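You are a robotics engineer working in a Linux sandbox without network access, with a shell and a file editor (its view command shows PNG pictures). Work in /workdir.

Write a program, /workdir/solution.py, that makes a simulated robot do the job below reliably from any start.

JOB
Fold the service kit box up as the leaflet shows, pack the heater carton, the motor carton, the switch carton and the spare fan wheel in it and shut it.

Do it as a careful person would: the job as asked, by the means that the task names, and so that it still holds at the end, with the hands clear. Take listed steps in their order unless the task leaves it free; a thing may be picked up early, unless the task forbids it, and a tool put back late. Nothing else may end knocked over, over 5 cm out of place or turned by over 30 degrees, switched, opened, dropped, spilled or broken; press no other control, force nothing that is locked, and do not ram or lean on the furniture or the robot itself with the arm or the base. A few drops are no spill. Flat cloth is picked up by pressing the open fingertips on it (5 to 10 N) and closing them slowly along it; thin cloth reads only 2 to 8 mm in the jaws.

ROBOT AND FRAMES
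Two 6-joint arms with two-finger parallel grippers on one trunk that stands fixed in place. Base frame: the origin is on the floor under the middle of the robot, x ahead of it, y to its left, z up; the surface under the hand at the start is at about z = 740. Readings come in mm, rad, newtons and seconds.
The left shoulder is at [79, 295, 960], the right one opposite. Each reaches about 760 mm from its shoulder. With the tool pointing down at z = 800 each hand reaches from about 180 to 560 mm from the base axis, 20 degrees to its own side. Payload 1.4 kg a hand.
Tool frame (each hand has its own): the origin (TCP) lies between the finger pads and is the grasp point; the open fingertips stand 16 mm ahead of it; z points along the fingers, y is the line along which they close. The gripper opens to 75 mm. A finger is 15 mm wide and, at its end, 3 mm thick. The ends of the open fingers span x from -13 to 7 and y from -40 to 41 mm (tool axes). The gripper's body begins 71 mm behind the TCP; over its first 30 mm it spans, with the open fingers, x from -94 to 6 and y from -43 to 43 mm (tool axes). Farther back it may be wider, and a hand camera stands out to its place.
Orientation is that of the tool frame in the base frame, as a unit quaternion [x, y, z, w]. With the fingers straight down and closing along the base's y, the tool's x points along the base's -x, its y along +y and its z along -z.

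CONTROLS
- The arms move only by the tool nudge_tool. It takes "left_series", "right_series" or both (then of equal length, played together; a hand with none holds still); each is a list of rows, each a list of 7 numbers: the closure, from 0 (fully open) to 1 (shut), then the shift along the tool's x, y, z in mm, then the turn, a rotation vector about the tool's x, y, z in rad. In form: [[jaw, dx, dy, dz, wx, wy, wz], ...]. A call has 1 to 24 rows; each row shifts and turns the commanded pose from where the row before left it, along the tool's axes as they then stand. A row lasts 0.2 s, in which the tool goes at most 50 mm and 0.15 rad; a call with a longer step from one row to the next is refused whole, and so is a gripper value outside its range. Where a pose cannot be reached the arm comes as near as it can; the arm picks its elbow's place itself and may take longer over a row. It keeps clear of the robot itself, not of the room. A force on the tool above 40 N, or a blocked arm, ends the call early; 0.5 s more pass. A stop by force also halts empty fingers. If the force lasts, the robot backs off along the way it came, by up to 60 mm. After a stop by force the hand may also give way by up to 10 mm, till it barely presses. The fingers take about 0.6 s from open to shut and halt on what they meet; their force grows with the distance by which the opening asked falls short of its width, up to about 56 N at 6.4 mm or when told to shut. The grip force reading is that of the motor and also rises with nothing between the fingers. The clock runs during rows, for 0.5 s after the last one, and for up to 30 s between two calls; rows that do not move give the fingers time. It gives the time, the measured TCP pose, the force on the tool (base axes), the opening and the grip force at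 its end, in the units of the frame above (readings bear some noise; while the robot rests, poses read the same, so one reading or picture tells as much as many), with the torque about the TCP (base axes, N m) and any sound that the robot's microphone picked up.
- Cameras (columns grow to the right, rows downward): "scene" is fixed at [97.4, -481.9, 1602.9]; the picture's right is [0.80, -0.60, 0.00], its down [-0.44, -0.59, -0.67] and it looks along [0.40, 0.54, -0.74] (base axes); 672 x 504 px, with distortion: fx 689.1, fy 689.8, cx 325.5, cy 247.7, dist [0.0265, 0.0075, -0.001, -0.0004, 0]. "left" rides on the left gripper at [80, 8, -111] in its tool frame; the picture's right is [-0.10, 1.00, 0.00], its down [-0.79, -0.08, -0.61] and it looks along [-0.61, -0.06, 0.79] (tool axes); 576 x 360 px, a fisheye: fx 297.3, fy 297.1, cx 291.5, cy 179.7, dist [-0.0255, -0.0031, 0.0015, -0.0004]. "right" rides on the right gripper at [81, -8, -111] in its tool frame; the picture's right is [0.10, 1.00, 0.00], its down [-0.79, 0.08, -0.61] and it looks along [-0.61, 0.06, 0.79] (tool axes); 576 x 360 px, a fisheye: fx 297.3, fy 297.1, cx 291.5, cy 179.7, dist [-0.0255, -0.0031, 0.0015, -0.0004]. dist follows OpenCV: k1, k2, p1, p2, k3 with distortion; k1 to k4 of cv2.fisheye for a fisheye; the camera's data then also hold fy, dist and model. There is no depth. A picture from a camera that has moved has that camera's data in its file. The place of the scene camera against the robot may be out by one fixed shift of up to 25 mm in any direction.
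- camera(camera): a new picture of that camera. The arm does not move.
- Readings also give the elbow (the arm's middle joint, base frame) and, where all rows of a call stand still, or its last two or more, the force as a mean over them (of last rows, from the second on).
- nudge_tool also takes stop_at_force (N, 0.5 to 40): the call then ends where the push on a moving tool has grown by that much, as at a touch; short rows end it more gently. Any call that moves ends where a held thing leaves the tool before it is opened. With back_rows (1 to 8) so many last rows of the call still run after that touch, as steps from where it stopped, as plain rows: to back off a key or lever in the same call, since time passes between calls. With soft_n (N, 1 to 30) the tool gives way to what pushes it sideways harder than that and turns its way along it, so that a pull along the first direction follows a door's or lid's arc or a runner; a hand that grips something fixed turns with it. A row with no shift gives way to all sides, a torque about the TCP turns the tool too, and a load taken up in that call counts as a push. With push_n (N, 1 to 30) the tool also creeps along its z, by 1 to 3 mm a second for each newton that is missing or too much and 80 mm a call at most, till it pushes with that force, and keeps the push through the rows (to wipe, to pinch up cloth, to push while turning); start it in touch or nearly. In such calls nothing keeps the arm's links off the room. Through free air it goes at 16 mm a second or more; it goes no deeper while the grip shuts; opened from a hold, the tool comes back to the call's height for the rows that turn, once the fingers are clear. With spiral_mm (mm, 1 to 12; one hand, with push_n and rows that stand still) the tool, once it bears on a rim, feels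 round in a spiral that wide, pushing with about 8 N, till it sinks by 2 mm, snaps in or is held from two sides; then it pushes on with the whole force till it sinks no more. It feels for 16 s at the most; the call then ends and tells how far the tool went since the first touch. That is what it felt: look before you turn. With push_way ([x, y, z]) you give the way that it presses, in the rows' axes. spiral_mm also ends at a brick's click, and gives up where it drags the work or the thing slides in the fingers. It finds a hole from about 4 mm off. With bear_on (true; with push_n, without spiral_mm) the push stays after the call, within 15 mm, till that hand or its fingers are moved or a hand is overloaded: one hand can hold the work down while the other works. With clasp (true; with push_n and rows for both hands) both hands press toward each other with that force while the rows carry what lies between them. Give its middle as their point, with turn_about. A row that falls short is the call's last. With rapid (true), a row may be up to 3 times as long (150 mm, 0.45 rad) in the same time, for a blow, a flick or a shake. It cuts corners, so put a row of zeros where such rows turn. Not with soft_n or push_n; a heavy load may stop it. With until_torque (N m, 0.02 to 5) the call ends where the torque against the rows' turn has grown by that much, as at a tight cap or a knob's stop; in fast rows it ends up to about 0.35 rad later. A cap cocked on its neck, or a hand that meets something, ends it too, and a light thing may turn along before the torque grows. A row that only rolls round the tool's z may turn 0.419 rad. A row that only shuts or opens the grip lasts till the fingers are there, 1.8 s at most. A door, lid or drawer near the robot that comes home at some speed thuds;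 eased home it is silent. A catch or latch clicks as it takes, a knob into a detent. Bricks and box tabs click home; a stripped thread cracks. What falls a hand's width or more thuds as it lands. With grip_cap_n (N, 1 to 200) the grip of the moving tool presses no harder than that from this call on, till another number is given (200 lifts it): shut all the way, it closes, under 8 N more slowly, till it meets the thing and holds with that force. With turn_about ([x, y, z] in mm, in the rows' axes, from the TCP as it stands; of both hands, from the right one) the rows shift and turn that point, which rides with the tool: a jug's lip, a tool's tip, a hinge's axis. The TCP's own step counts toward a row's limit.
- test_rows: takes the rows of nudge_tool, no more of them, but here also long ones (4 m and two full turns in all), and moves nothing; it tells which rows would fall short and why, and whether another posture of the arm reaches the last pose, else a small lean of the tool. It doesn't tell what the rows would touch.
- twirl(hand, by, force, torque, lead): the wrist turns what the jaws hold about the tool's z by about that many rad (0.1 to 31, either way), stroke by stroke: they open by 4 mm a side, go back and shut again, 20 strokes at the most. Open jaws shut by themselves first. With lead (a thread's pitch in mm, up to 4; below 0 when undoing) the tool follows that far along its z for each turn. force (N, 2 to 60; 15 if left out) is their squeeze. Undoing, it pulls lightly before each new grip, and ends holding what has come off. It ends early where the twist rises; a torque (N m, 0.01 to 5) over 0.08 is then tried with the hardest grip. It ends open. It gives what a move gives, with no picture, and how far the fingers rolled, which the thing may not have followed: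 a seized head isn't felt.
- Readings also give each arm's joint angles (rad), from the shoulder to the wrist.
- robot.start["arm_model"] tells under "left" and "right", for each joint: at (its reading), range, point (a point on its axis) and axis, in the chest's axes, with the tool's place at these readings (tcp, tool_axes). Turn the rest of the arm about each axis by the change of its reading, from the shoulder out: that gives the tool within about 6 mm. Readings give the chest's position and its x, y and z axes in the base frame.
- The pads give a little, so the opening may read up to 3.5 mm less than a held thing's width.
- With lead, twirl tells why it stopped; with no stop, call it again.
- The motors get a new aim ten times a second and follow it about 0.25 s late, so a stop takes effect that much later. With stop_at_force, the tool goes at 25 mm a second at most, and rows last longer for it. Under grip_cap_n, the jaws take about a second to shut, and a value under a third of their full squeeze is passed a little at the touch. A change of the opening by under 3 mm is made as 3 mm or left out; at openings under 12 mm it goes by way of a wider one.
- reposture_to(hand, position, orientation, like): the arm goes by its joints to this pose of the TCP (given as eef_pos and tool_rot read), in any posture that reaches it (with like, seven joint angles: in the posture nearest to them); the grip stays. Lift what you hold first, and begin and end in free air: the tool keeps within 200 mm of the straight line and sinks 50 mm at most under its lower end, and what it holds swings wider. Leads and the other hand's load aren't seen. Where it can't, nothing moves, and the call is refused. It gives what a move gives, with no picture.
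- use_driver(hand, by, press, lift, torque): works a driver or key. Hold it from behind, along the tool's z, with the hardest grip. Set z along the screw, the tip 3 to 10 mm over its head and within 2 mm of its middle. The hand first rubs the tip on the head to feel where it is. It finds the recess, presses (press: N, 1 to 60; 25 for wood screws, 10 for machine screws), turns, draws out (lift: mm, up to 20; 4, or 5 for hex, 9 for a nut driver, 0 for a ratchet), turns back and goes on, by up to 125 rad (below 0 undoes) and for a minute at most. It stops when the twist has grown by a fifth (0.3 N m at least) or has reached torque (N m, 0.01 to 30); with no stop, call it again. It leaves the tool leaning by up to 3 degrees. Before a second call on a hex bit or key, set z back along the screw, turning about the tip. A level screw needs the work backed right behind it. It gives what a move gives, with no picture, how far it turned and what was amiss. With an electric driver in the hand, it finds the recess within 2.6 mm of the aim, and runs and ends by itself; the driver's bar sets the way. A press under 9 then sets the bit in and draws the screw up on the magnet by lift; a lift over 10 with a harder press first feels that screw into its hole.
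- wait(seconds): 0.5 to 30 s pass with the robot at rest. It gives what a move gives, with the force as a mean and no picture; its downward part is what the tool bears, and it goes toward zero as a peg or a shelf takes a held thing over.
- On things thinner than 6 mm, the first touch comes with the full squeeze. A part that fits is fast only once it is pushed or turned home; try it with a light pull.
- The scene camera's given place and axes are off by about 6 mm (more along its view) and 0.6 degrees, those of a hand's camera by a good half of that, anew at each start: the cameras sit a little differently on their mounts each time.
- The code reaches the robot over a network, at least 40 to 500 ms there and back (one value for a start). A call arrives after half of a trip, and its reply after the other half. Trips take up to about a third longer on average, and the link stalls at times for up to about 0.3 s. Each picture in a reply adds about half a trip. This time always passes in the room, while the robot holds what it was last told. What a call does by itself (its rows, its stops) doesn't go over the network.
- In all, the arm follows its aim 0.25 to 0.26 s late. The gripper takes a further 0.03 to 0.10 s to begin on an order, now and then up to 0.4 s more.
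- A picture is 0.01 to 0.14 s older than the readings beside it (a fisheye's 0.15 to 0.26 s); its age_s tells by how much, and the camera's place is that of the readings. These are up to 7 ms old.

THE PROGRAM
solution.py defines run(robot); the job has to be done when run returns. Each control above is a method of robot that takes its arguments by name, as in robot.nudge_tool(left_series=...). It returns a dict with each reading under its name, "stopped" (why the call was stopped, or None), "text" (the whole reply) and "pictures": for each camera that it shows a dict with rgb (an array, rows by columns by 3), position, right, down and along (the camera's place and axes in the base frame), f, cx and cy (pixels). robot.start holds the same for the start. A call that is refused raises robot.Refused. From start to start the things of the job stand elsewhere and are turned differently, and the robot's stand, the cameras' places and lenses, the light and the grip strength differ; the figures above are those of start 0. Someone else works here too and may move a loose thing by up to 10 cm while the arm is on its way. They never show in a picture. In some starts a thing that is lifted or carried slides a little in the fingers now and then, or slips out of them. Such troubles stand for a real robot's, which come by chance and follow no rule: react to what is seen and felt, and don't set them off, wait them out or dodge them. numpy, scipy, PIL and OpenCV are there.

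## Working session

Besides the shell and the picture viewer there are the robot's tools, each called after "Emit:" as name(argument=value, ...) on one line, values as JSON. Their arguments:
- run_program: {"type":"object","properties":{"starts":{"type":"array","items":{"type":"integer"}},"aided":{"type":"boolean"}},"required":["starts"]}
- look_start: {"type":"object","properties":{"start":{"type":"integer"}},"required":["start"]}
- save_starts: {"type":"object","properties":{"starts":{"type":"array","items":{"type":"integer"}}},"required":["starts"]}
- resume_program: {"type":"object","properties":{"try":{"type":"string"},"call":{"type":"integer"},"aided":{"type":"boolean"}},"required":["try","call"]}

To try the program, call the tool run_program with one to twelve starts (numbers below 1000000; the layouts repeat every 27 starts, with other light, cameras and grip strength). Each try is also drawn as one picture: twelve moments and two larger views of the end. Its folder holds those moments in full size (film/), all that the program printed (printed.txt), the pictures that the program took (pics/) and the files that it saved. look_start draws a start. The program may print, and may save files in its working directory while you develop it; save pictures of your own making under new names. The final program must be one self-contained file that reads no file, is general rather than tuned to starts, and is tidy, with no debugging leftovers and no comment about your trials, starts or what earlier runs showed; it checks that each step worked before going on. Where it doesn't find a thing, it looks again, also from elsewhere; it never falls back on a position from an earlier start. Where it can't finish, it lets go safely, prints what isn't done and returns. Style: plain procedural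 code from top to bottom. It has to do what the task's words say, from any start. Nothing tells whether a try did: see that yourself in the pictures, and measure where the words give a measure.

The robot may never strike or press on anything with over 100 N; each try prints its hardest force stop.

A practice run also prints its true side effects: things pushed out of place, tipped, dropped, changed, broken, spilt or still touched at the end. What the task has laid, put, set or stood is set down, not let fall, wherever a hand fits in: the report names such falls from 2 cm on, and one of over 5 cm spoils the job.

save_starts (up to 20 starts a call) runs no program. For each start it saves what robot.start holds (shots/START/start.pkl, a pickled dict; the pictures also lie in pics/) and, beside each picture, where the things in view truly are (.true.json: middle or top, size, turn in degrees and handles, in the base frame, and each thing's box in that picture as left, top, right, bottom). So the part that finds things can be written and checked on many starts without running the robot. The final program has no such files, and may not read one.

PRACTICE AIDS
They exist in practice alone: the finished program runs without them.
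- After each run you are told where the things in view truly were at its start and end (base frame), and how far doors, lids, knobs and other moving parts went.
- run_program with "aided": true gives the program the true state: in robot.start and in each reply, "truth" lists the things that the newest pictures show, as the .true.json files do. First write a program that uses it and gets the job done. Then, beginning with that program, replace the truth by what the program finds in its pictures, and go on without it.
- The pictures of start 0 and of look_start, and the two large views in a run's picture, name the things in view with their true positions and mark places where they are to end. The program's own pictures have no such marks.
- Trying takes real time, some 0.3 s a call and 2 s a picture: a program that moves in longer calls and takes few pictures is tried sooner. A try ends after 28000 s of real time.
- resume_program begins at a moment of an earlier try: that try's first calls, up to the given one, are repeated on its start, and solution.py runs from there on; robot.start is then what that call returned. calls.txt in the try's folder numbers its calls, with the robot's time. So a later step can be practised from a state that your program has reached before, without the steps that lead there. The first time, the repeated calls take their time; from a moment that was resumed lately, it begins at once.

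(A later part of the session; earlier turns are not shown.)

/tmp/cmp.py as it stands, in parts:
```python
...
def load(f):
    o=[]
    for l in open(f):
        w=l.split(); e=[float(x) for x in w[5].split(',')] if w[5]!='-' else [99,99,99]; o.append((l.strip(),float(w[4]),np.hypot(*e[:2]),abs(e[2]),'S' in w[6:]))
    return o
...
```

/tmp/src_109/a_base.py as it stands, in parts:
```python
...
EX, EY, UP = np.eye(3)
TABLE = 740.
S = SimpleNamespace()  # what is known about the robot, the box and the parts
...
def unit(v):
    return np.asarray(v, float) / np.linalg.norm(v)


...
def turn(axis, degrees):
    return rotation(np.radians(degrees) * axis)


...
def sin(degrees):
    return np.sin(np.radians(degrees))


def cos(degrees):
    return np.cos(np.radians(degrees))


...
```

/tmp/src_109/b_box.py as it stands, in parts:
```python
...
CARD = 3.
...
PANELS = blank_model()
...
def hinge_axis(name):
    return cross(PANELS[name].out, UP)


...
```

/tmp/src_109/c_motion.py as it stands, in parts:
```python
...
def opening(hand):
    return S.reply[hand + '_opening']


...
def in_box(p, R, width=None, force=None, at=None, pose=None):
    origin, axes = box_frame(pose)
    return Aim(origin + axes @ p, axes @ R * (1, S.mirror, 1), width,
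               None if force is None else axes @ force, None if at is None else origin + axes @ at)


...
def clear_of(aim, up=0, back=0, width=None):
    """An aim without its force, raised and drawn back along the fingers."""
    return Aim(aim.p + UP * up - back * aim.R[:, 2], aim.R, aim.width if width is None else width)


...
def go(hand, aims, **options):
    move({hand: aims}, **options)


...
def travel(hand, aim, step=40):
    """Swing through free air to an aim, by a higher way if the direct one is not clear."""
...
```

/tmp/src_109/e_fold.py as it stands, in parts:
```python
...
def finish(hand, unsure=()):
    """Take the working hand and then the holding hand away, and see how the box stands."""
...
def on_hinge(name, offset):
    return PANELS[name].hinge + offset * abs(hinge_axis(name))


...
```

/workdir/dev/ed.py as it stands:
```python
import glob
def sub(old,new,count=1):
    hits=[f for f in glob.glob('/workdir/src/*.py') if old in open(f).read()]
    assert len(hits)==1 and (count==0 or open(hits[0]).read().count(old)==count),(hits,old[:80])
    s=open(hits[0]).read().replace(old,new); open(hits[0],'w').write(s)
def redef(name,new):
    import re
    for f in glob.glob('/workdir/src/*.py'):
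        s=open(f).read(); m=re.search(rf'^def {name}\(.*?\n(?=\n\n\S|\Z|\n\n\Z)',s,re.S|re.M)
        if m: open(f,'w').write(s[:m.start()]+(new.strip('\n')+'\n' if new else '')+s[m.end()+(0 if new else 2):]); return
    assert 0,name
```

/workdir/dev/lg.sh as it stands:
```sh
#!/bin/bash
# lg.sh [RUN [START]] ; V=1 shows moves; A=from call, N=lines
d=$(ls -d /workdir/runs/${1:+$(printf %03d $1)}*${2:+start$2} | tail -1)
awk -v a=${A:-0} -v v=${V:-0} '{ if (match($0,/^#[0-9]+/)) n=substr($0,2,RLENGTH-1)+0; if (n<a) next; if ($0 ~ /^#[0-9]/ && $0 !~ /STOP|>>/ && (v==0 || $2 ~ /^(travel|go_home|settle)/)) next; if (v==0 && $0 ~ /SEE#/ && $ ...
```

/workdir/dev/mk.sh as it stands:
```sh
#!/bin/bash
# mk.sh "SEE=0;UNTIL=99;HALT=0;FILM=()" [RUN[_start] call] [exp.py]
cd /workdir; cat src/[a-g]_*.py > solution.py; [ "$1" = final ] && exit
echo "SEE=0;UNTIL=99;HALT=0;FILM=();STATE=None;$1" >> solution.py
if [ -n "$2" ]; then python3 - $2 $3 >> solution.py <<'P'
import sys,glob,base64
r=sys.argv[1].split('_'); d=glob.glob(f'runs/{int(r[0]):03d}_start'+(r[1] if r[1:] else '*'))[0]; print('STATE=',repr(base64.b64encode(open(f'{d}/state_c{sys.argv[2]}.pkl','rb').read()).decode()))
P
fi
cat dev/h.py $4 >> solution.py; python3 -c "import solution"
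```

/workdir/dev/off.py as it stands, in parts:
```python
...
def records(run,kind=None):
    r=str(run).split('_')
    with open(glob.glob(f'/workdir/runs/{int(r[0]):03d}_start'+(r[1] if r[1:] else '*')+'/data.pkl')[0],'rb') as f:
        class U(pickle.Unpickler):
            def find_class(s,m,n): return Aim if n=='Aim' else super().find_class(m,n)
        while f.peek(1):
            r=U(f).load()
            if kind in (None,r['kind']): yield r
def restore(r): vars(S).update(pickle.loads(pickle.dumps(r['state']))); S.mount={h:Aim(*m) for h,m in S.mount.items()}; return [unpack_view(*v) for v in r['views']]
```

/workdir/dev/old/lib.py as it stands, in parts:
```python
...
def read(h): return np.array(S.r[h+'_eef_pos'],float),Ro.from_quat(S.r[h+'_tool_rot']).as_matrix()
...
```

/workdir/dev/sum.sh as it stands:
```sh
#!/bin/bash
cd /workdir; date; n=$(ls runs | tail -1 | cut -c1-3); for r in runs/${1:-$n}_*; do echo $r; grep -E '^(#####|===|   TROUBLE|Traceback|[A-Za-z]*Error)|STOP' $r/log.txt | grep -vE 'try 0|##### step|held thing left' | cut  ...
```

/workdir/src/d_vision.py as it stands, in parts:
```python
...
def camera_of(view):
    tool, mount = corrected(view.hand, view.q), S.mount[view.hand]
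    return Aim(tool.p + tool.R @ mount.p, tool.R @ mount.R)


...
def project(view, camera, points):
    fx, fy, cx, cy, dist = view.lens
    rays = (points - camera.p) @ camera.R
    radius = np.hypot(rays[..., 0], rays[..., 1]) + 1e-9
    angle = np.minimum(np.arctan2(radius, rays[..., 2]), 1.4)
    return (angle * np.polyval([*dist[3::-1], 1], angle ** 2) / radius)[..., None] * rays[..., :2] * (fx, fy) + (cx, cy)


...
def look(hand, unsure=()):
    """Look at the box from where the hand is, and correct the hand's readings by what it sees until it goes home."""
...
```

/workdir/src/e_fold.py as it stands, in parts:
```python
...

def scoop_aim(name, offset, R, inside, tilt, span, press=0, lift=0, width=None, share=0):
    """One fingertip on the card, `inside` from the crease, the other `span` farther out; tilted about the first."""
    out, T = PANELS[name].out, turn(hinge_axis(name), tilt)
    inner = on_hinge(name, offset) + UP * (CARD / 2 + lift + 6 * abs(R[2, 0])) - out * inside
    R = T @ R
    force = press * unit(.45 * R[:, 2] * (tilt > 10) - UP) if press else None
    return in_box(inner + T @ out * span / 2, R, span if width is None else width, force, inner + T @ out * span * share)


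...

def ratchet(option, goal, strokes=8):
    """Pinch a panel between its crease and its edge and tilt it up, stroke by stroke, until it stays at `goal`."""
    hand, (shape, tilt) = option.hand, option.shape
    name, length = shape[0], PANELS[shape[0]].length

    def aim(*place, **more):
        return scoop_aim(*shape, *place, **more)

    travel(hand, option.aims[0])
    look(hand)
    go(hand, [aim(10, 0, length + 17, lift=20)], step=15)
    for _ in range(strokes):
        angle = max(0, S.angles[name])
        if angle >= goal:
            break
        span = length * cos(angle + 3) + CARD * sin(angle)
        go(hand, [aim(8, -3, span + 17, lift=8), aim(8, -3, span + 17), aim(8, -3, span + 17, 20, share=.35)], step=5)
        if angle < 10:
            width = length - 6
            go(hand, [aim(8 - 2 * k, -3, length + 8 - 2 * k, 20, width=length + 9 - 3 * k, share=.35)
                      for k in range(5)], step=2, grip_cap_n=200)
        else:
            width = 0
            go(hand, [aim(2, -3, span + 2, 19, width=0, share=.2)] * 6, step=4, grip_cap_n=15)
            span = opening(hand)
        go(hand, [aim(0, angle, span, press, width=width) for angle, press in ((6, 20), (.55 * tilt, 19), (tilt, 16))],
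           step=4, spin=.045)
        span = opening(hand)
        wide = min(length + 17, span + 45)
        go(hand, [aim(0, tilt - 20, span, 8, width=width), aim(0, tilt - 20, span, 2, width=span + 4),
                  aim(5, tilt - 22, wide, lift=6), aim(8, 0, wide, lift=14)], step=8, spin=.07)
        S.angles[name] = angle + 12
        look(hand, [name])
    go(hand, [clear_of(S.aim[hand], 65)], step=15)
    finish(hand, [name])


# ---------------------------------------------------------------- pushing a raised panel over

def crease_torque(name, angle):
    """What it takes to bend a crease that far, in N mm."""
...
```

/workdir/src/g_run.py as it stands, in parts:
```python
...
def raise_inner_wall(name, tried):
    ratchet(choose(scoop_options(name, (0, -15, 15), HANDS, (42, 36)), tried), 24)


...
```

```bash
cd /workdir && grep -E "RES|OPT|FAILED|Error|STOP" $(ls -d runs/* | tail -1)/log.txt | cut -c1-150; dev/mk.sh "SEE=2" 109_14 89 /tmp/x.py
```

```text
   OPT experiment:2173 right 0.05 36 z-5,-31,-95 x2,-95,31 40
RES (-3, 0.35, 3, 6, 2.5, 20) o47.2 g12 -> o42.3 g0 angle 0
RES (-3, 0.35, 3, 6, 5, 20) o46.9 g7 -> o44.4 g10 angle 14
RES (-3, 0.35, 3, 6, 8, 20) o46.9 g10 -> o42.7 g0 angle -0
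RES (-2, 0.35, 1.5, 6, 5, 20) o47.2 g3 -> o43.0 g0 angle -0
RES (-3, 0.35, 1.5, 4, 5, 20) o49.0 g8 -> o46.9 g11 angle 16
RES (-3, 0.35, 3, 9, 2.5, 20) o47.2 g7 -> o42.3 g14 angle 16
RES (-3, 0.35, 3, 6, 2.5, 20) o47.6 g8 -> o44.8 g10 angle 17
RES (-3, 0.35, 3, 6, 5, 20) o47.2 g9 -> o45.1 g10 angle 16
RES (-3, 0.35, 3, 6, 8, 20) o46.9 g8 -> o41.6 g0 angle 0
RES (-2, 0.35, 1.5, 6, 5, 20) o49.3 g9 -> o46.5 g13 angle 15
#198 experiment:2182 r:118,-1,7 e7,-1,4 F0,-1,2 o65 g0 |  STOP stopped in row 16 (right hand): the force on the tool passed its limit at 43 N (the rea
##### FAILED Trouble('stopped in row 16 (right hand): the force on the tool passed its limit at 43 N (the readings are from after the stop); the comma
```

Emit:
resume_program(try="109_start14", call=89, aided=true)

```text
start 14: the program ran to its end; ended at 327 s after 91 calls; force stops 0; side effects: none; picture: runs/112_start14/film.png
truly, at the start (base frame, mm): service kit box middle [480.0, 86.0, 741.0], turned -173.0 degrees; heater carton middle [370.0, 356.0, 753.0], turned -175.0 degrees; service kit box inside top [480.0, 84.0, 743.0], turned -173.0 degrees; motor carton middle [560.0, 330.0, 753.0], turned -53.0 degrees; switch carton middle [300.0, -122.0, 751.0], turned -45.0 degrees; spare fan wheel middle [638.0, -204.0, 748.0], turned 2.0 degrees; service kit box right back ear middle [381.0, -20.0, 741.0], turned to 0.0 degrees (shut 90.0, open 0.0); service kit box right lid wing middle [402.0, -110.0, 741.0], turned to 0.0 degrees (shut 90.0, open 0.0); service kit box right front ear middle [359.0, 167.0, 741.0], turned to -0.0 degrees (shut 90.0, open 0.0); service kit box right side middle [370.0, 73.0, 741.0], turned to -0.0 degrees (shut 90.0, open 0.0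); service kit box back wall middle [491.0, -7.0, 741.0], turned to -0.0 degrees (shut 90.0, open 0.0); service kit box front wall middle [469.0, 179.0, 741.0], turned to -0.0 degrees (shut 90.0, open 0.0); service kit box wall top middle [466.0, 207.0, 741.0], turned to -0.0 degrees (shut 90.0, open 0.0); service kit box lid middle [501.0, -95.0, 741.0], turned to -0.0 degrees (shut 90.0, open 0.0); service kit box inner wall middle [463.0, 234.0, 741.0], turned to 0.0 degrees (shut 90.0, open 0.0); service kit box lid flap middle [511.0, -179.0, 741.0], turned to 0.0 degrees (shut 90.0, open 0.0)
truly, at the end (base frame, mm): service kit box middle [530.0, 83.0, 742.0], turned -174.0 degrees; heater carton middle [370.0, 356.0, 753.0], turned -175.0 degrees; service kit box inside top [530.0, 81.0, 743.0], turned -174.0 degrees; motor carton middle [560.0, 330.0, 753.0], turned -53.0 degrees; switch carton middle [438.0, -347.0, 751.0], turned 0.0 degrees; spare fan wheel middle [649.0, -208.0, 748.0], turned 0.0 degrees; service kit box right side middle [419.0, 72.0, 744.0], turned to 5.5 degrees (shut 90.0, open 0.0); service kit box right front ear middle [410.0, 166.0, 744.0], turned to 0.1 degrees (shut 90.0, open 0.0); service kit box front wall middle [520.0, 176.0, 742.0], turned to 0.0 degrees (shut 90.0, open 0.0); service kit box right back ear middle [429.0, -21.0, 744.0], turned to 0.0 degrees (shut 90.0, open 0.0); service kit box wall top middle [518.0, 204.0, 742.0], turned to -0.0 degrees (shut 90.0, open 0.0); service kit box inner wall middle [515.0, 231.0, 742.0], turned to -0.0 degrees (shut 90.0, open 0.0); service kit box back wall middle [539.0, -10.0, 742.0], turned to 0.0 degrees (shut 90.0, open 0.0); service kit box right lid wing middle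 [449.0, -111.0, 742.0], turned to 0.1 degrees (shut 90.0, open 0.0); service kit box left side middle [640.0, 94.0, 742.0], turned to 0.0 degrees (shut 90.0, open 0.0); service kit box left front ear middle [631.0, 189.0, 742.0], turned to 0.0 degrees (shut 90.0, open 0.0)
truly, parts that move: service kit box right back ear turns from 90 (shut) to 0 (open) degrees: 0 at the start, 0 to 0 on the way, 0 at the end; service kit box right lid wing turns from 90 (shut) to 0 (open) degrees: 0 at the start, 0 to 0.1 on the way, 0.1 at the end; service kit box right front ear turns from 90 (shut) to 0 (open) degrees: -0 at the start, -0 to 0.1 on the way, 0.1 at the end; service kit box right side turns from 90 (shut) to 0 (open) degrees: -0 at the start, -0 to 22.9 on the way, 5.5 at the end; service kit box back wall turns from 90 (shut) to 0 (open) degrees: -0 at the start, -0 to -0 on the way, 0 at the end; service kit box front wall turns from 90 (shut) to 0 (open) degrees: -0 at the start, -0 to 0.1 on the way, 0 at the end; service kit box wall top turns from 90 (shut) to 0 (open) degrees: -0 at the start, -0 to -0 on the way, -0 at the end; service kit box lid turns from 90 (shut) to 0 (open) degrees: -0 at the start, -0 to -0 on the way, -0 at the end
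```

```bash
cd /workdir && grep -E "RES|OPT|FAILED|Error|STOP" $(ls -d runs/* | tail -1)/log.txt | cut -c1-150
```

```text
   OPT experiment:2173 left 0.08 36 z-5,31,-95 x-2,-95,-31 24
RES (-3, 0.35, 3, 6, 2.5, 20) o46.4 g7 -> o43.0 g0 angle 0
RES (-3, 0.35, 3, 6, 5, 20) o47.5 g8 -> o44.9 g10 angle 16
RES (-3, 0.35, 3, 6, 8, 20) o46.6 g8 -> o44.1 g10 angle 11
RES (-2, 0.35, 1.5, 6, 5, 20) o48.7 g7 -> o45.1 g15 angle 16
RES (-3, 0.35, 1.5, 4, 5, 20) o47.9 g6 -> o46.8 g11 angle 16
RES (-3, 0.35, 3, 9, 2.5, 20) o47.2 g7 -> o43.7 g17 angle 19
RES (-3, 0.35, 3, 6, 2.5, 20) o47.2 g7 -> o44.9 g10 angle 18
RES (-3, 0.35, 3, 6, 5, 20) o46.8 g8 -> o45.6 g15 angle 20
RES (-3, 0.35, 3, 6, 8, 20) o46.6 g5 -> o45.1 g11 angle 13
RES (-2, 0.35, 1.5, 6, 5, 20) o48.1 g5 -> o44.9 g12 angle 19
RES (-3, 0.35, 1.5, 4, 5, 20) o47.7 g5 -> o47.0 g12 angle 21
RES (-3, 0.35, 3, 9, 2.5, 20) o46.8 g9 -> o43.0 g18 angle 23
```

```bash
cd /workdir && python3 - <<'P'
exec(open('/workdir/dev/ed.py').read())
redef('scoop_aim','''
def scoop_aim(name, offset, R, inside, tilt, span, press=0, lift=0, width=None, share=0, pull=0):
    """One fingertip on the card, `inside` from the crease, the other `span` farther out; tilted about the first."""
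    out, T = PANELS[name].out, turn(hinge_axis(name), tilt)
    inner = on_hinge(name, offset) + UP * (CARD / 2 + lift + 6 * abs(R[2, 0])) - out * inside
    R = T @ R
    force = press * unit(.45 * R[:, 2] * (tilt > 10) - UP) - pull * out if press else None
    return in_box(inner + T @ out * span / 2, R, span if width is None else width, force, inner + T @ out * span * share)
''')
redef('ratchet','''
def ratchet(option, goal, strokes=8):
    """Pinch a panel between its crease and its edge and tilt it up, stroke by stroke, until it stays at `goal`.
    From so near, the fingers tell better than the camera how far it has come."""
    hand, (shape, tilt) = option.hand, option.shape
    name, length = shape[0], PANELS[shape[0]].length

    def aim(*place, **more):
        return scoop_aim(*shape, *place, **more)

    travel(hand, option.aims[0])
    look(hand)
    go(hand, [aim(10, 0, length + 17, lift=20)], step=15)
    angle = max(0, S.angles[name])
    for _ in range(strokes):
        span = length * cos(angle + 3) + CARD * sin(angle)
        go(hand, [aim(8, -3, span + 17, lift=8), aim(8, -3, span + 17), aim(8, -3, span + 17, 20, share=.35)], step=5)
        if angle < 10:
            width, pull = length - 5, 5
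            go(hand, [aim(8 - 2 * k, -3, length + 8 - 2 * k, 20, width=length + 9 - 2.8 * k, share=.35)
                      for k in range(5)], step=2, grip_cap_n=200)
        else:
            width, pull = 0, 0
            go(hand, [aim(2, -3, span + 2, 19, width=0, share=.2)] * 6, step=4, grip_cap_n=15)
            span = opening(hand)
        go(hand, [aim(0, 6, span, 20, width=width, pull=pull), aim(0, .55 * tilt, span, 19, width=width, pull=pull),
                  aim(0, tilt, span, 16, width=width)], step=4, spin=.045)
        span = opening(hand)
        if span < 1.5 or S.reply[hand + '_finger_force'] < 3.5:
            angle += 2  # the edge has slipped from the finger
        else:
            angle = 62 if span < 20 else .68 * (tilt + angle) - 10.5
        wide = min(length + 17, span + 45)
        go(hand, [aim(0, tilt - 20, span, 8, width=width), aim(0, tilt - 20, span, 2, width=span + 4),
                  aim(5, tilt - 22, wide, lift=6), aim(8, 0, wide, lift=14)], step=8, spin=.07)
        S.angles[name] = angle
        if angle >= goal:
            break
        look(hand)
    go(hand, [clear_of(S.aim[hand], 65)], step=15)
    finish(hand, [name])
''')
sub("(42, 36)), tried), 24)","(42, 36)), tried), 22)")
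P
A=831 V=1 N=32 W=170 dev/lg.sh 109 2; A=1012 V=1 N=40 W=170 dev/lg.sh 109 2
```

```text
#834 with_hold<with_hold l:40,-35,19 e0,0,3 F1,-1,1 o0 g39
#835 with_hold<with_hold l:42,-38,2 e2,-3,-2 F0,0,18 o0 g38
   OPT push<iron_wing right 0.13 14 0 0 24 z-9,0,-100 x100,0,-9 40 hold 40,-35
   SEE#838 look<push 420,30,-82  err [-0.8, -0.6, -0.0]  tip 1,0,0
#839 push<iron_wing r:138,210,4 e2,0,1 F2,1,0 o0 g36
#840 push<iron_wing r:116,210,9 e-2,0,1 F7,1,1 o0 g37 | lid=-2 NW=86
#841 push<iron_wing r:78,208,21 e-19,-2,-1 F4,1,1 o0 g36 | NW=112
#842 push<iron_wing r:53,209,12 e-25,-1,-10 F10,2,3 o0 g36 | NW=137
#843 push<iron_wing r:56,212,2 e-9,2,-10 F8,1,12 o0 g36 | lid=-0 NW=152
#844 push<iron_wing r:59,212,-1 e0,2,-7 F4,0,12 o0 g37 | NW=156
#845 push<iron_wing r:59,212,-1 e0,2,-7 F4,0,13 o0 g37
#846 push<iron_wing r:121,207,97 e2,1,-3 F1,-1,-2 o0 g37 | NW=89
#850 finish<push l:40,-39,76 e0,-4,-3 F3,-2,-1 o0 g39
   SEE#857 review 426,37,-76 flap=0 NW=92 err [0.6, -0.6, 0.2] 
=== bring the box in front of the robot try 0 (call 857, step 7)
   OPT shift_box<centre_box left 0.30 1 near side -20 z0,0,-100 x0,-100,0 36
   SEE#861 look<shift_box 427,37,-76  err [1.3, 0, -0.2]  tip -1,0,-1
#862 shift_box<centre_box l:86,-19,33 e0,1,2 F0,0,2 o32 g0
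#863 shift_box<centre_box l:86,-19,32 e0,1,0 F0,1,0 o2 g50
#864 shift_box<centre_box l:100,-57,33 e-2,0,-1 F-3,4,-1 o2 g49
#865 shift_box<centre_box l:101,-57,33 e-4,0,-2 F-2,1,-2 o2 g50
#866 shift_box<centre_box l:87,-21,32 e-1,-1,-2 F-2,1,-1 o32 g0
#867 shift_box<centre_box l:88,-22,96 e1,-2,-4 F0,1,-2 o32 g0
   SEE#874 review 401,45,-92 NS=90 FS=90 FBE=91 err [-0.1, -2, -0.5] 
=== fold the far wing try 0 (call 874, step 7)
#877 with_hold<with_hold l:38,-34,18 e-2,1,1 F0,1,2 o0 g35
#878 with_hold<with_hold l:43,-35,3 e3,0,-2 F-1,0,18 o0 g35
   OPT raise_lid_panel<fold_wings_and_flap right 0.27 48 z5,-21,-98 x1,98,-21 97 hold 40,-35
   SEE#881 look<ratchet 401,48,-91  err [-0.2, 0.1, 0.2]  tip -1,0,0
#882 ratchet<raise_lid_panel r:-102,210,27 e-2,0,3 F3,1,0 o57 g0
#883 ratchet<raise_lid_panel r:-101,211,-3 e1,1,-6 F0,0,18 o57 g0
#884 ratchet<raise_lid_panel r:-100,211,-3 e2,1,-6 F5,1,18 o39 g8
   PART heater carton 696,64,740,154 -296,-38,0 err [-0.4, -4.3, 0, 4.4]
#1017 rake<park l:-320,-32,79 e2,-2,-8 F-3,1,-2 o0 g38
#1018 rake<park l:-356,-21,51 e-2,-2,4 F1,-1,1 o0 g39
#1019 rake<park l:-289,-39,32 e-14,4,-43 F-2,2,4 o0 g39
#1020 rake<park l:-273,-42,69 e1,0,-6 F0,1,-1 o0 g38
#1021 rake<park l:-245,-52,82 e0,2,-5 F-1,0,2 o75 g0
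   PART heater carton 614,94,740,150 -213,-63,0 err [-6.7, 3.6, 0, -0.3]
   SEE#1031 review 398,43,-93  err [-0.6, -2.1, -0.4] 
=== pack the heater carton try 1 (call 1031, step 8)
   OPT pack<handle left 0.02 34 z-63,32,-71 x63,-32,-71 2
   PART heater carton 613,94,740,150 -211,-64,0 err [-7.7, 4.1, 0, -0.3]
#1036 take_up<carry l:-212,-65,39 e1,-2,1 F3,-1,1 o64 g0
   PART heater carton 617,90,740,149 -216,-60,0 err [-3.4, -0, 0, -1.4]
#1039 take_up<carry l:-226,-55,11 e1,-2,1 F3,-1,0 o64 g0
#1040 take_up<carry l:-228,-53,11 e-1,0,1 F0,-1,0 o33 g11
#1041 carry<pack l:-222,-57,37 e0,0,-7 F-2,0,-2 o33 g10
#1045 carry<pack l:-31,32,59 e1,0,0 F-3,2,0 o33 g10
#1046 carry<pack l:-32,32,28 e0,0,0 F0,-1,0 o33 g10
#1047 carry<pack l:-32,33,18 e-1,1,4 F-1,0,0 o33 g10
#1048 carry<pack l:-32,33,18 e-1,1,4 F0,0,0 o40 g0
#1049 carry<pack l:-13,29,82 e2,-3,-4 F0,-1,-1 o40 g0
   PART heater carton 422,9,743,-184 -26,32,3 err [4.5, -1, 0, 0.4]
   SEE#1058 review 398,44,-93 NW=85 err [-0.9, -1.8, -0.3] 
=== pack the motor carton try 0 (call 1058, step 8)
   OPT pack<handle left 0.25 32 z-26,-2,-97 x96,7,-26 4
   PART motor carton 437,299,740,181 -24,-257,0 err [2.1, 0.9, 0, -0.4]
#1063 take_up<carry l:-25,-258,42 e0,0,2 F-1,0,1 o62 g0
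   PART motor carton 436,299,740,180 -24,-257,0 err [1.4, 0.5, 0, -0.8]
#1066 take_up<carry l:-29,-259,9 e-1,-1,2 F3,1,2 o62 g0
#1067 take_up<carry l:-27,-257,6 e0,0,0 F0,1,1 o32 g12
#1068 carry<pack l:-21,-258,35 e4,-1,-6 F-3,0,-3 o32 g12
#1072 carry<pack l:-42,-20,58 e1,-1,2 F0,0,0 o32 g12
#1073 carry<pack l:-43,-19,26 e0,-1,2 F1,0,0 o32 g12
#1074 carry<pack l:-43,-19,11 e1,-1,1 F0,0,0 o32 g12
#1075 carry<pack l:-43,-19,11 e1,-1,1 F1,-2,0 o37 g0
#1076 carry<pack l:-36,-19,85 e1,0,-4 F3,-2,-3 o37 g0
   PART motor carton 438,61,743,-183 -39,-19,3 err [0.4, -0.6, 0, -0.3]
   SEE#1085 review 398,44,-93  err [-1, -1.7, -0.3] 
=== pack the switch carton try 0 (call 1085, step 8)
   OPT pack<handle right 0.27 48 z0,0,-100 x6,-100,0 7
```

```bash
cd /workdir && dev/mk.sh "SEE=2"
```

```text
(no output)
```

Emit:
run_program(starts=[1,12,16,9], aided=true)

```text
start 1: the program ran to its end; ended at 2318 s after 1055 calls; force stops 0; side effects: none; picture: runs/113_start1/film.png
truly, at the start (base frame, mm): service kit box middle [511.0, 88.0, 741.0], turned 179.0 degrees; heater carton middle [481.0, 478.0, 753.0], turned 80.0 degrees; service kit box inside top [511.0, 86.0, 743.0], turned 179.0 degrees; motor carton middle [572.0, 407.0, 753.0], turned -8.0 degrees; switch carton middle [534.0, -333.0, 751.0], turned 137.0 degrees; spare fan wheel middle [454.0, -291.0, 748.0], turned 149.0 degrees; yellow banded nozzle middle [370.0, -550.0, 763.0], turned -90.0 degrees; service kit box right front ear middle [402.0, 186.0, 741.0], turned to -0.0 degrees (shut 90.0, open 0.0); blue banded nozzle middle [445.0, -590.0, 767.0], turned -90.0 degrees; service kit box right side middle [399.0, 91.0, 741.0], turned to -0.0 degrees (shut 90.0, open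 0.0); red banded nozzle middle [370.0, -630.0, 767.0], turned -90.0 degrees; service kit box front wall middle [513.0, 182.0, 741.0], turned to -0.0 degrees (shut 90.0, open 0.0); service kit box wall top middle [514.0, 209.0, 741.0], turned to -0.0 degrees (shut 90.0, open 0.0); service kit box inner wall middle [514.0, 237.0, 741.0], turned to 0.0 degrees (shut 90.0, open 0.0); service kit box right back ear middle [397.0, -3.0, 741.0], turned to 0.0 degrees (shut 90.0, open 0.0); green banded nozzle middle [445.0, -680.0, 770.0], turned -90.0 degrees
truly, at the end (base frame, mm): service kit box middle [399.0, 54.0, 741.0], turned 175.0 degrees; service kit box wall top middle [405.0, 120.0, 791.0], turned to 85.3 degrees (shut 90.0, open 0.0); service kit box front wall middle [406.0, 123.0, 766.0], turned to 89.4 degrees (shut 90.0, open 0.0); service kit box inner wall middle [405.0, 116.0, 767.0], turned to 93.9 degrees (shut 90.0, open 0.0); service kit box right side middle [313.0, 62.0, 766.0], turned to 89.7 degrees (shut 90.0, open 0.0); service kit box right lid wing middle [320.0, 57.0, 769.0], turned to 99.7 degrees (shut 90.0, open 0.0); service kit box lid middle [398.0, 47.0, 787.0], turned to 95.3 degrees (shut 90.0, open 0.0); yellow banded nozzle middle [370.0, -550.0, 763.0], turned -90.0 degrees; service kit box back wall middle [393.0, -16.0, 766.0], turned to 87.7 degrees (shut 90.0, open 0.0); service kit box left side middle [485.0, 46.0, 766.0], turned to 89.8 degrees (shut 90.0, open 0.0); blue banded nozzle middle [445.0, -590.0, 767.0], turned -90.0 degrees; red banded nozzle middle [370.0, -630.0, 767.0], turned -90.0 degrees; green banded nozzle middle [445.0, -680.0, 770.0], turned -90.0 degrees
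truly, parts that move: service kit box right front ear turns from 90 (shut) to 0 (open) degrees: -0 at the start, -0.9 to 151.8 on the way, 89.6 at the end; service kit box right side turns from 90 (shut) to 0 (open) degrees: -0 at the start, -0 to 123.2 on the way, 89.7 at the end; service kit box front wall turns from 90 (shut) to 0 (open) degrees: -0 at the start, -0.2 to 93.3 on the way, 89.4 at the end; service kit box wall top turns from 90 (shut) to 0 (open) degrees: -0 at the start, -0.4 to 90 on the way, 85.3 at the end; service kit box inner wall turns from 90 (shut) to 0 (open) degrees: 0 at the start, 0 to 125.5 on the way, 93.9 at the end; service kit box right back ear turns from 90 (shut) to 0 (open) degrees: 0 at the start, -0.8 to 172 on the way, 89.5 at the end; service kit box lid flap turns from 90 (shut) to 0 (open) degrees: 0 at the start, 0 to 111.5 on the way, 84.4 at the end; service kit box right lid wing turns from 90 (shut) to 0 (open) degrees: 0 at the start, 0 to 172 on the way, 99.7 at the end

start 12: the program ran to its end; ended at 2144 s after 1092 calls; force stops 1, the hardest at 40 N; side effects: none; picture: runs/113_start12/film.png
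truly, at the start (base frame, mm): service kit box middle [515.0, -73.0, 741.0], turned 38.0 degrees; heater carton middle [657.0, 289.0, 753.0], turned 54.0 degrees; service kit box inside top [513.0, -72.0, 743.0], turned 38.0 degrees; motor carton middle [633.0, 182.0, 753.0], turned -94.0 degrees; switch carton middle [472.0, -325.0, 751.0], turned 164.0 degrees; spare fan wheel middle [390.0, -333.0, 748.0], turned -94.0 degrees; service kit box left back ear middle [370.0, -69.0, 741.0], turned to 0.0 degrees (shut 90.0, open 0.0); service kit box left side middle [427.0, -142.0, 741.0], turned to -0.0 degrees (shut 90.0, open 0.0); service kit box left lid wing middle [321.0, 10.0, 741.0], turned to 0.0 degrees (shut 90.0, open 0.0); service kit box left front ear middle [486.0, -217.0, 741.0], turned to -0.0 degrees (shut 90.0, open 0.0); service kit box back wall middle [456.0, 0.0, 741.0], turned to -0.0 degrees (shut 90.0, open 0.0); service kit box lid middle [401.0, 70.0, 741.0], turned to -0.0 degrees (shut 90.0, open 0.0); service kit box front wall middle [573.0, -147.0, 741.0], turned to -0.0 degrees (shut 90.0, open 0.0); service kit box lid flap middle [349.0, 135.0, 741.0], turned to 0.0 degrees (shut 90.0, open 0.0); service kit box wall top middle [590.0, -169.0, 741.0], turned to -0.0 degrees (shut 90.0, open 0.0); service kit box inner wall middle [607.0, -190.0, 741.0], turned to 0.0 degrees (shut 90.0, open 0.0)
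truly, at the end (base frame, mm): service kit box wall top middle [408.0, -132.0, 791.0], turned to 84.3 degrees (shut 90.0, open 0.0); service kit box front wall middle [408.0, -136.0, 766.0], turned to 89.4 degrees (shut 90.0, open 0.0); service kit box inner wall middle [408.0, -129.0, 767.0], turned to 94.9 degrees (shut 90.0, open 0.0); service kit box left side middle [317.0, -72.0, 766.0], turned to 89.7 degrees (shut 90.0, open 0.0); service kit box left lid wing middle [324.0, -67.0, 769.0], turned to 97.6 degrees (shut 90.0, open 0.0); service kit box lid middle [403.0, -60.0, 787.0], turned to 95.3 degrees (shut 90.0, open 0.0); service kit box right side middle [490.0, -61.0, 766.0], turned to 89.8 degrees (shut 90.0, open 0.0); service kit box back wall middle [399.0, 3.0, 766.0], turned to 87.7 degrees (shut 90.0, open 0.0); yellow banded nozzle middle [320.0, -650.0, 763.0], turned -90.0 degrees; blue banded nozzle middle [395.0, -690.0, 767.0], turned -90.0 degrees
truly, parts that move: service kit box left back ear turns from 90 (shut) to 0 (open) degrees: 0 at the start, -0.6 to 172 on the way, 89.5 at the end; service kit box left side turns from 90 (shut) to 0 (open) degrees: -0 at the start, -0 to 122.7 on the way, 89.7 at the end; service kit box left lid wing turns from 90 (shut) to 0 (open) degrees: 0 at the start, 0 to 172 on the way, 97.6 at the end; service kit box left front ear turns from 90 (shut) to 0 (open) degrees: -0 at the start, -0.7 to 153.3 on the way, 89.6 at the end; service kit box back wall turns from 90 (shut) to 0 (open) degrees: -0 at the start, -1.3 to 90.7 on the way, 87.7 at the end; service kit box lid turns from 90 (shut) to 0 (open) degrees: -0 at the start, -1.8 to 95.3 on the way, 95.3 at the end; service kit box front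 wall turns from 90 (shut) to 0 (open) degrees: -0 at the start, -0.1 to 91 on the way, 89.4 at the end; service kit box lid flap turns from 90 (shut) to 0 (open) degrees: 0 at the start, 0 to 116.8 on the way, 84.4 at the end
Could not fold the near wing this time: stopped in row 2 (left hand): the force on the tool passed its limit at 40 N (the readings are from after the stop); the commanded pose is now the measured one

start 16: the program ran to its end; ended at 1878 s after 1021 calls; force stops 0; side effects: none; picture: runs/113_start16/film.png
truly, at the start (base frame, mm): service kit box middle [496.0, 13.0, 741.0], turned 10.0 degrees; heater carton middle [593.0, 374.0, 753.0], turned 65.0 degrees; service kit box inside top [496.0, 15.0, 743.0], turned 10.0 degrees; motor carton middle [462.0, 330.0, 753.0], turned 46.0 degrees; switch carton middle [407.0, -293.0, 751.0], turned -152.0 degrees; spare fan wheel middle [555.0, -395.0, 748.0], turned -97.0 degrees; service kit box left front ear middle [404.0, -100.0, 741.0], turned to -0.0 degrees (shut 90.0, open 0.0); service kit box left side middle [387.0, -7.0, 741.0], turned to -0.0 degrees (shut 90.0, open 0.0); service kit box wall top middle [518.0, -107.0, 741.0], turned to -0.0 degrees (shut 90.0, open 0.0); service kit box inner wall middle [523.0, -134.0, 741.0], turned to 0.0 degrees (shut 90.0, open 0.0); service kit box front wall middle [513.0, -79.0, 741.0], turned to -0.0 degrees (shut 90.0, open 0.0); service kit box lid flap middle [449.0, 275.0, 741.0], turned to 0.0 degrees (shut 90.0, open 0.0); service kit box left back ear middle [371.0, 85.0, 741.0], turned to 0.0 degrees (shut 90.0, open 0.0); service kit box left lid wing middle [365.0, 178.0, 741.0], turned to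 0.0 degrees (shut 90.0, open 0.0); service kit box back wall middle [480.0, 105.0, 741.0], turned to -0.0 degrees (shut 90.0, open 0.0); service kit box lid middle [464.0, 192.0, 741.0], turned to -0.0 degrees (shut 90.0, open 0.0)
truly, at the end (base frame, mm): service kit box wall top middle [404.0, -121.0, 791.0], turned to 83.7 degrees (shut 90.0, open 0.0); service kit box front wall middle [404.0, -124.0, 766.0], turned to 89.4 degrees (shut 90.0, open 0.0); service kit box inner wall middle [404.0, -117.0, 767.0], turned to 95.4 degrees (shut 90.0, open 0.0); service kit box left side middle [314.0, -59.0, 766.0], turned to 89.7 degrees (shut 90.0, open 0.0); service kit box left lid wing middle [318.0, -54.0, 769.0], turned to 89.0 degrees (shut 90.0, open 0.0); service kit box lid middle [400.0, -48.0, 787.0], turned to 95.3 degrees (shut 90.0, open 0.0); service kit box back wall middle [397.0, 15.0, 766.0], turned to 87.7 degrees (shut 90.0, open 0.0); service kit box right side middle [487.0, -51.0, 766.0], turned to 89.8 degrees (shut 90.0, open 0.0); yellow banded nozzle middle [320.0, -600.0, 763.0], turned -90.0 degrees; blue banded nozzle middle [395.0, -640.0, 767.0], turned -90.0 degrees; red banded nozzle middle [320.0, -680.0, 767.0], turned -90.0 degrees
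truly, parts that move: service kit box left front ear turns from 90 (shut) to 0 (open) degrees: -0 at the start, -1.2 to 151.3 on the way, 89.6 at the end; service kit box left side turns from 90 (shut) to 0 (open) degrees: -0 at the start, -0 to 121 on the way, 89.7 at the end; service kit box wall top turns from 90 (shut) to 0 (open) degrees: -0 at the start, -0.3 to 88.8 on the way, 83.7 at the end; service kit box inner wall turns from 90 (shut) to 0 (open) degrees: 0 at the start, 0 to 124.6 on the way, 95.4 at the end; service kit box front wall turns from 90 (shut) to 0 (open) degrees: -0 at the start, -0.4 to 93.9 on the way, 89.4 at the end; service kit box lid flap turns from 90 (shut) to 0 (open) degrees: 0 at the start, 0 to 119 on the way, 84.4 at the end; service kit box left back ear turns from 90 (shut) to 0 (open) degrees: 0 at the start, -1.2 to 172 on the way, 89.4 at the end; service kit box left lid wing turns from 90 (shut) to 0 (open) degrees: 0 at the start, 0 to 156.7 on the way, 89 at the end
Could not pack the switch carton this time: the switch carton has been moved

start 9: the program ran to its end; ended at 780 s after 554 calls; force stops 0; side effects: svc heater on the floor; svc heater was dropped, not set down; heater carton was let fall 72 cm into its place; picture: runs/113_start9/film.png
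truly, at the start (base frame, mm): service kit box middle [484.0, -34.0, 741.0], turned -152.0 degrees; heater carton middle [422.0, 252.0, 753.0], turned -146.0 degrees; service kit box inside top [485.0, -36.0, 743.0], turned -152.0 degrees; motor carton middle [713.0, 84.0, 753.0], turned 162.0 degrees; switch carton middle [432.0, -364.0, 751.0], turned 141.0 degrees; spare fan wheel middle [401.0, -283.0, 748.0], turned -90.0 degrees; service kit box right front ear middle [342.0, -4.0, 741.0], turned to -0.0 degrees (shut 90.0, open 0.0); service kit box inner wall middle [413.0, 97.0, 741.0], turned to -0.0 degrees (shut 90.0, open 0.0); service kit box wall top middle [426.0, 72.0, 741.0], turned to -0.0 degrees (shut 90.0, open 0.0); service kit box front wall middle [440.0, 48.0, 741.0], turned to -0.0 degrees (shut 90.0, open 0.0); service kit box right side middle [387.0, -87.0, 741.0], turned to 0.0 degrees (shut 90.0, open 0.0); service kit box right back ear middle [431.0, -169.0, 741.0], turned to 0.0 degrees (shut 90.0, open 0.0); service kit box right lid wing middle [484.0, -245.0, 741.0], turned to 0.0 degrees (shut 90.0, open 0.0); service kit box left front ear middle [537.0, 102.0, 741.0], turned to -0.0 degrees (shut 90.0, open 0.0); service kit box back wall middle [529.0, -117.0, 741.0], turned to -0.0 degrees (shut 90.0, open 0.0); service kit box lid middle [571.0, -195.0, 741.0], turned to -0.0 degrees (shut 90.0, open 0.0)
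truly, at the end (base frame, mm): service kit box middle [484.0, -34.0, 741.0], turned -152.0 degrees; heater carton middle [437.0, 449.0, 13.0], turned 179.0 degrees; service kit box inside top [485.0, -36.0, 743.0], turned -152.0 degrees; motor carton middle [713.0, 84.0, 753.0], turned 162.0 degrees; switch carton middle [432.0, -364.0, 751.0], turned 141.0 degrees; spare fan wheel middle [401.0, -283.0, 748.0], turned -90.0 degrees; service kit box right back ear middle [431.0, -169.0, 741.0], turned to 0.0 degrees (shut 90.0, open 0.0); service kit box right lid wing middle [484.0, -245.0, 741.0], turned to 0.0 degrees (shut 90.0, open 0.0); service kit box right side middle [387.0, -87.0, 741.0], turned to 0.0 degrees (shut 90.0, open 0.0); service kit box inner wall middle [413.0, 97.0, 741.0], turned to -0.0 degrees (shut 90.0, open 0.0); service kit box wall top middle [426.0, 72.0, 741.0], turned to -0.0 degrees (shut 90.0, open 0.0); service kit box lid middle [571.0, -195.0, 741.0], turned to -0.0 degrees (shut 90.0, open 0.0); service kit box back wall middle [529.0, -117.0, 741.0], turned to -0.0 degrees (shut 90.0, open 0.0); service kit box front wall middle [440.0, 48.0, 741.0], turned to -0.0 degrees (shut 90.0, open 0.0); service kit box left front ear middle [537.0, 102.0, 741.0], turned to -0.0 degrees (shut 90.0, open 0.0); service kit box lid flap middle [611.0, -269.0, 741.0], turned to 0.0 degrees (shut 90.0, open 0.0)
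truly, parts that move: service kit box right front ear turns from 90 (shut) to 0 (open) degrees: -0 at the start, -0 to -0 on the way, -0 at the end; service kit box inner wall turns from 90 (shut) to 0 (open) degrees: -0 at the start, -0 to -0 on the way, -0 at the end; service kit box wall top turns from 90 (shut) to 0 (open) degrees: -0 at the start, -0 to -0 on the way, -0 at the end; service kit box front wall turns from 90 (shut) to 0 (open) degrees: -0 at the start, -0 to -0 on the way, -0 at the end; service kit box right side turns from 90 (shut) to 0 (open) degrees: 0 at the start, 0 to 0 on the way, 0 at the end; service kit box right back ear turns from 90 (shut) to 0 (open) degrees: 0 at the start, 0 to 0 on the way, 0 at the end; service kit box right lid wing turns from 90 (shut) to 0 (open) degrees: 0 at the start, 0 to 0 on the way, 0 at the end; service kit box left front ear turns from 90 (shut) to 0 (open) degrees: -0 at the start, -0 to -0 on the way, -0 at the end
Could not move the heater carton out of the way this time: the heater carton is nowhere to be seen
Could not move the heater carton out of the way this time: the heater carton is nowhere to be seen
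Could not move the heater carton out of the way this time: the heater carton is nowhere to be seen
Could not move the heater carton out of the way this time: the heater carton is nowhere to be seen
Could not move the heater carton out of the way this time: the heater carton is nowhere to be seen
Could not move the heater carton out of the way this time: the heater carton is nowhere to be seen
Could not move the heater carton out of the way this time: the heater carton is nowhere to be seen
Could not move the heater carton out of the way this time: the heater carton is nowhere to be seen
```

```bash
cd /workdir && dev/sum.sh
```

```text
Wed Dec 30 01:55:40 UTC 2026
runs/113_start1
=== pack the spare fan wheel try 1 (call 942, step 8)
##### END 1050 t=2290
runs/113_start12
#594 ratchet:1320<raise_lid_panel l:100,194,5 e-2,-2,1 F0,-1,0 o54 g0 |  STOP stopped in row 2 (left hand): the force on the tool 
   TROUBLE stopped in row 2 (left hand): the force on the tool passed its limit at 40 N (the readings are from after the stop); th
=== fold the near wing try 1 (call 606, step 7)
=== pack the motor carton try 1 (call 867, step 8)
=== shut the lid try 1 (call 1004, step 9)
=== shut the lid try 2 (call 1045, step 9)
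##### END 1087 t=2118
runs/113_start16
   TROUBLE the switch carton has been moved
=== pack the switch carton try 1 (call 907, step 8)
##### END 1016 t=1853
runs/113_start9
=== move the heater carton out of the way try 1 (call 89, step 1)
   TROUBLE the heater carton is nowhere to be seen
=== move the heater carton out of the way try 2 (call 147, step 1)
   TROUBLE the heater carton is nowhere to be seen
=== move the heater carton out of the way try 3 (call 205, step 1)
   TROUBLE the heater carton is nowhere to be seen
=== move the heater carton out of the way try 4 (call 263, step 1)
   TROUBLE the heater carton is nowhere to be seen
=== move the heater carton out of the way try 5 (call 321, step 1)
   TROUBLE the heater carton is nowhere to be seen
=== move the heater carton out of the way try 6 (call 379, step 1)
   TROUBLE the heater carton is nowhere to be seen
=== move the heater carton out of the way try 7 (call 437, step 1)
   TROUBLE the heater carton is nowhere to be seen
=== move the heater carton out of the way try 8 (call 495, step 1)
   TROUBLE the heater carton is nowhere to be seen
##### FAILED GiveUp('move the heater carton out of the way')
```

```bash
cd /workdir && A=60 V=1 N=18 W=170 dev/lg.sh 113 9; python3 - <<'P'
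exec(open('/workdir/dev/off.py').read())
for r in records('113_9','part'):
    vs=restore(r); ims=[]
    for v in vs:
        im=v.image[:,:,::-1].astype(np.uint8).copy()
        for x in range(250,751,50):
            for y in range(-600,601,50):
                p=project(v,camera_of(v),np.array([[x,y,TABLE]]))[0]
                cv2.circle(im,tuple(int(a) for a in p),2,(0,0,255) if (x,y)==(450,450) else (0,255,255) if y%200==0 else (255,255,255),-1)
        ims.append(im)
    cv2.imwrite('v/s.png',cv2.resize(np.vstack([np.hstack(ims[:2]),np.hstack(ims[2:4])]),None,fx=1.3,fy=1.3)); break
P
```

```text
   SEE#65 review<survey 483,-33,-61  err [-0.6, 0.4, 0.7] 
##### step 1 clear the table round the blank (call 65) t=99
=== move the heater carton out of the way try 0 (call 65, step 1)
   OPT park<handle left 0.21 34 z0,0,-100 x100,8,0 175
   PART heater carton 421,251,740,34 -83,-279,0 err [-0.3, -0.9, 0, -0.5]
#70 take_up<carry l:-84,-279,41 e-1,0,2 F0,-1,0 o64 g0
   PART heater carton 421,251,740,34 -82,-279,0 err [-0.7, -1.7, 0, -0.3]
#73 take_up<carry l:-81,-279,8 e0,0,2 F-1,0,1 o64 g0
#74 take_up<carry l:-81,-279,6 e0,0,0 F-1,-1,0 o33 g14
#75 carry<park l:-78,-281,36 e3,-2,-4 F2,-2,-1 o33 g14
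#77 carry<park l:-190,-446,25 e0,1,3 F1,0,0 o33 g14
#78 carry<park l:-191,-447,8 e-1,1,3 F1,0,2 o33 g15
#79 carry<park l:-190,-447,7 e0,0,2 F0,0,0 o54 g0 |  >> heard: thud
#80 carry<park l:-187,-447,81 e3,0,-4 F3,0,-2 o54 g0
   PART heater carton False False BAD
   SEE#89 review 483,-34,-61  err [-0.3, -0.3, 0.7] 
=== move the heater carton out of the way try 1 (call 89, step 1)
   PART heater carton False False BAD
```

View /workdir/v/s.png

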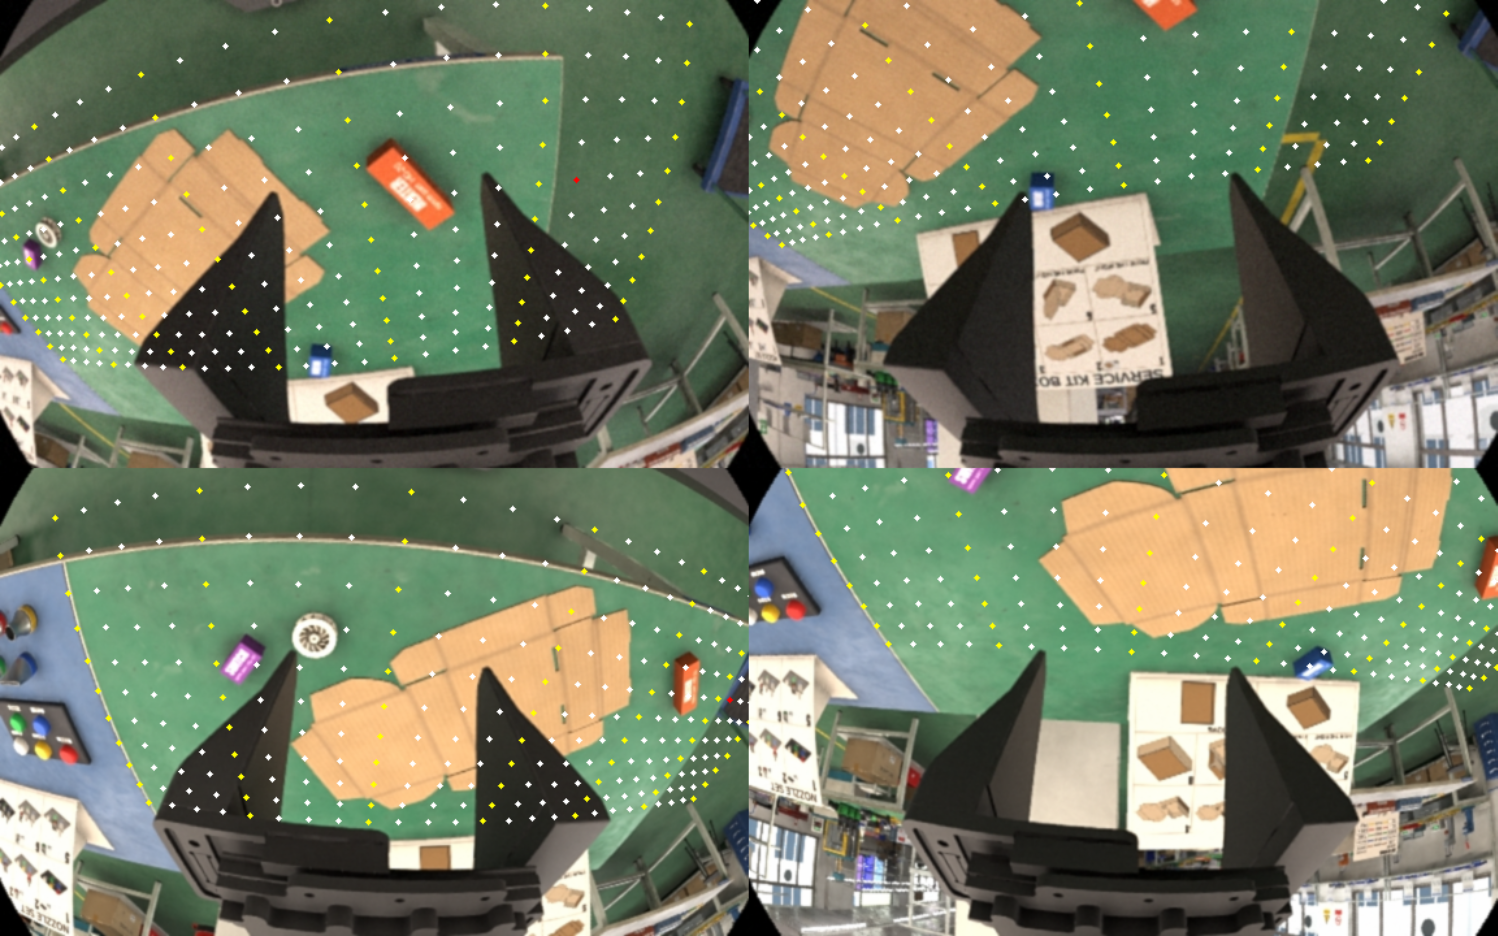

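```bash
cd /workdir && ls shots | sort -n | tr '\n' ' '; python3 - <<'P'
import json,cv2,numpy as np
ims=[]
xs=np.arange(900,150,-5.);ys=np.arange(750,-750,-5.)
X,Y=np.meshgrid(xs,ys,indexing='ij');P=np.dstack([X,Y,0*X+740])
for k in range(27):
    c=json.load(open(f'shots/{k}/pics/000_scene.json')); im=cv2.imread(f'shots/{k}/pics/000_scene.png')
    r=(P-c['position'])@np.array([c['right'],c['down'],c['along']]).T
    u=r[...,0]/r[...,2]*c['f']+c['cx'];v=r[...,1]/r[...,2]*c.get('fy',c['f'])+c['cy']
    o=cv2.remap(im,np.float32(u),np.float32(v),1)
    for y in (400,-400): cv2.line(o,(int((750-y)/5),0),(int((750-y)/5),150),(0,255,255))
    cv2.line(o,(0,int((900-300)/5)),(300,int((900-300)/5)),(0,255,255))
    cv2.putText(o,str(k),(3,14),0,.5,(255,255,255),1); ims.append(o)
ims+=[ims[0]*0]*3
cv2.imwrite('v/s.png',np.vstack([np.hstack(ims[i:i+6]) for i in range(0,30,6)]))
P
```

```text
0 1 2 3 4 5 6 7 8 9 10 11 12 13 14 15 16 17 18 19 20 21 22 23 24 25 26 
```

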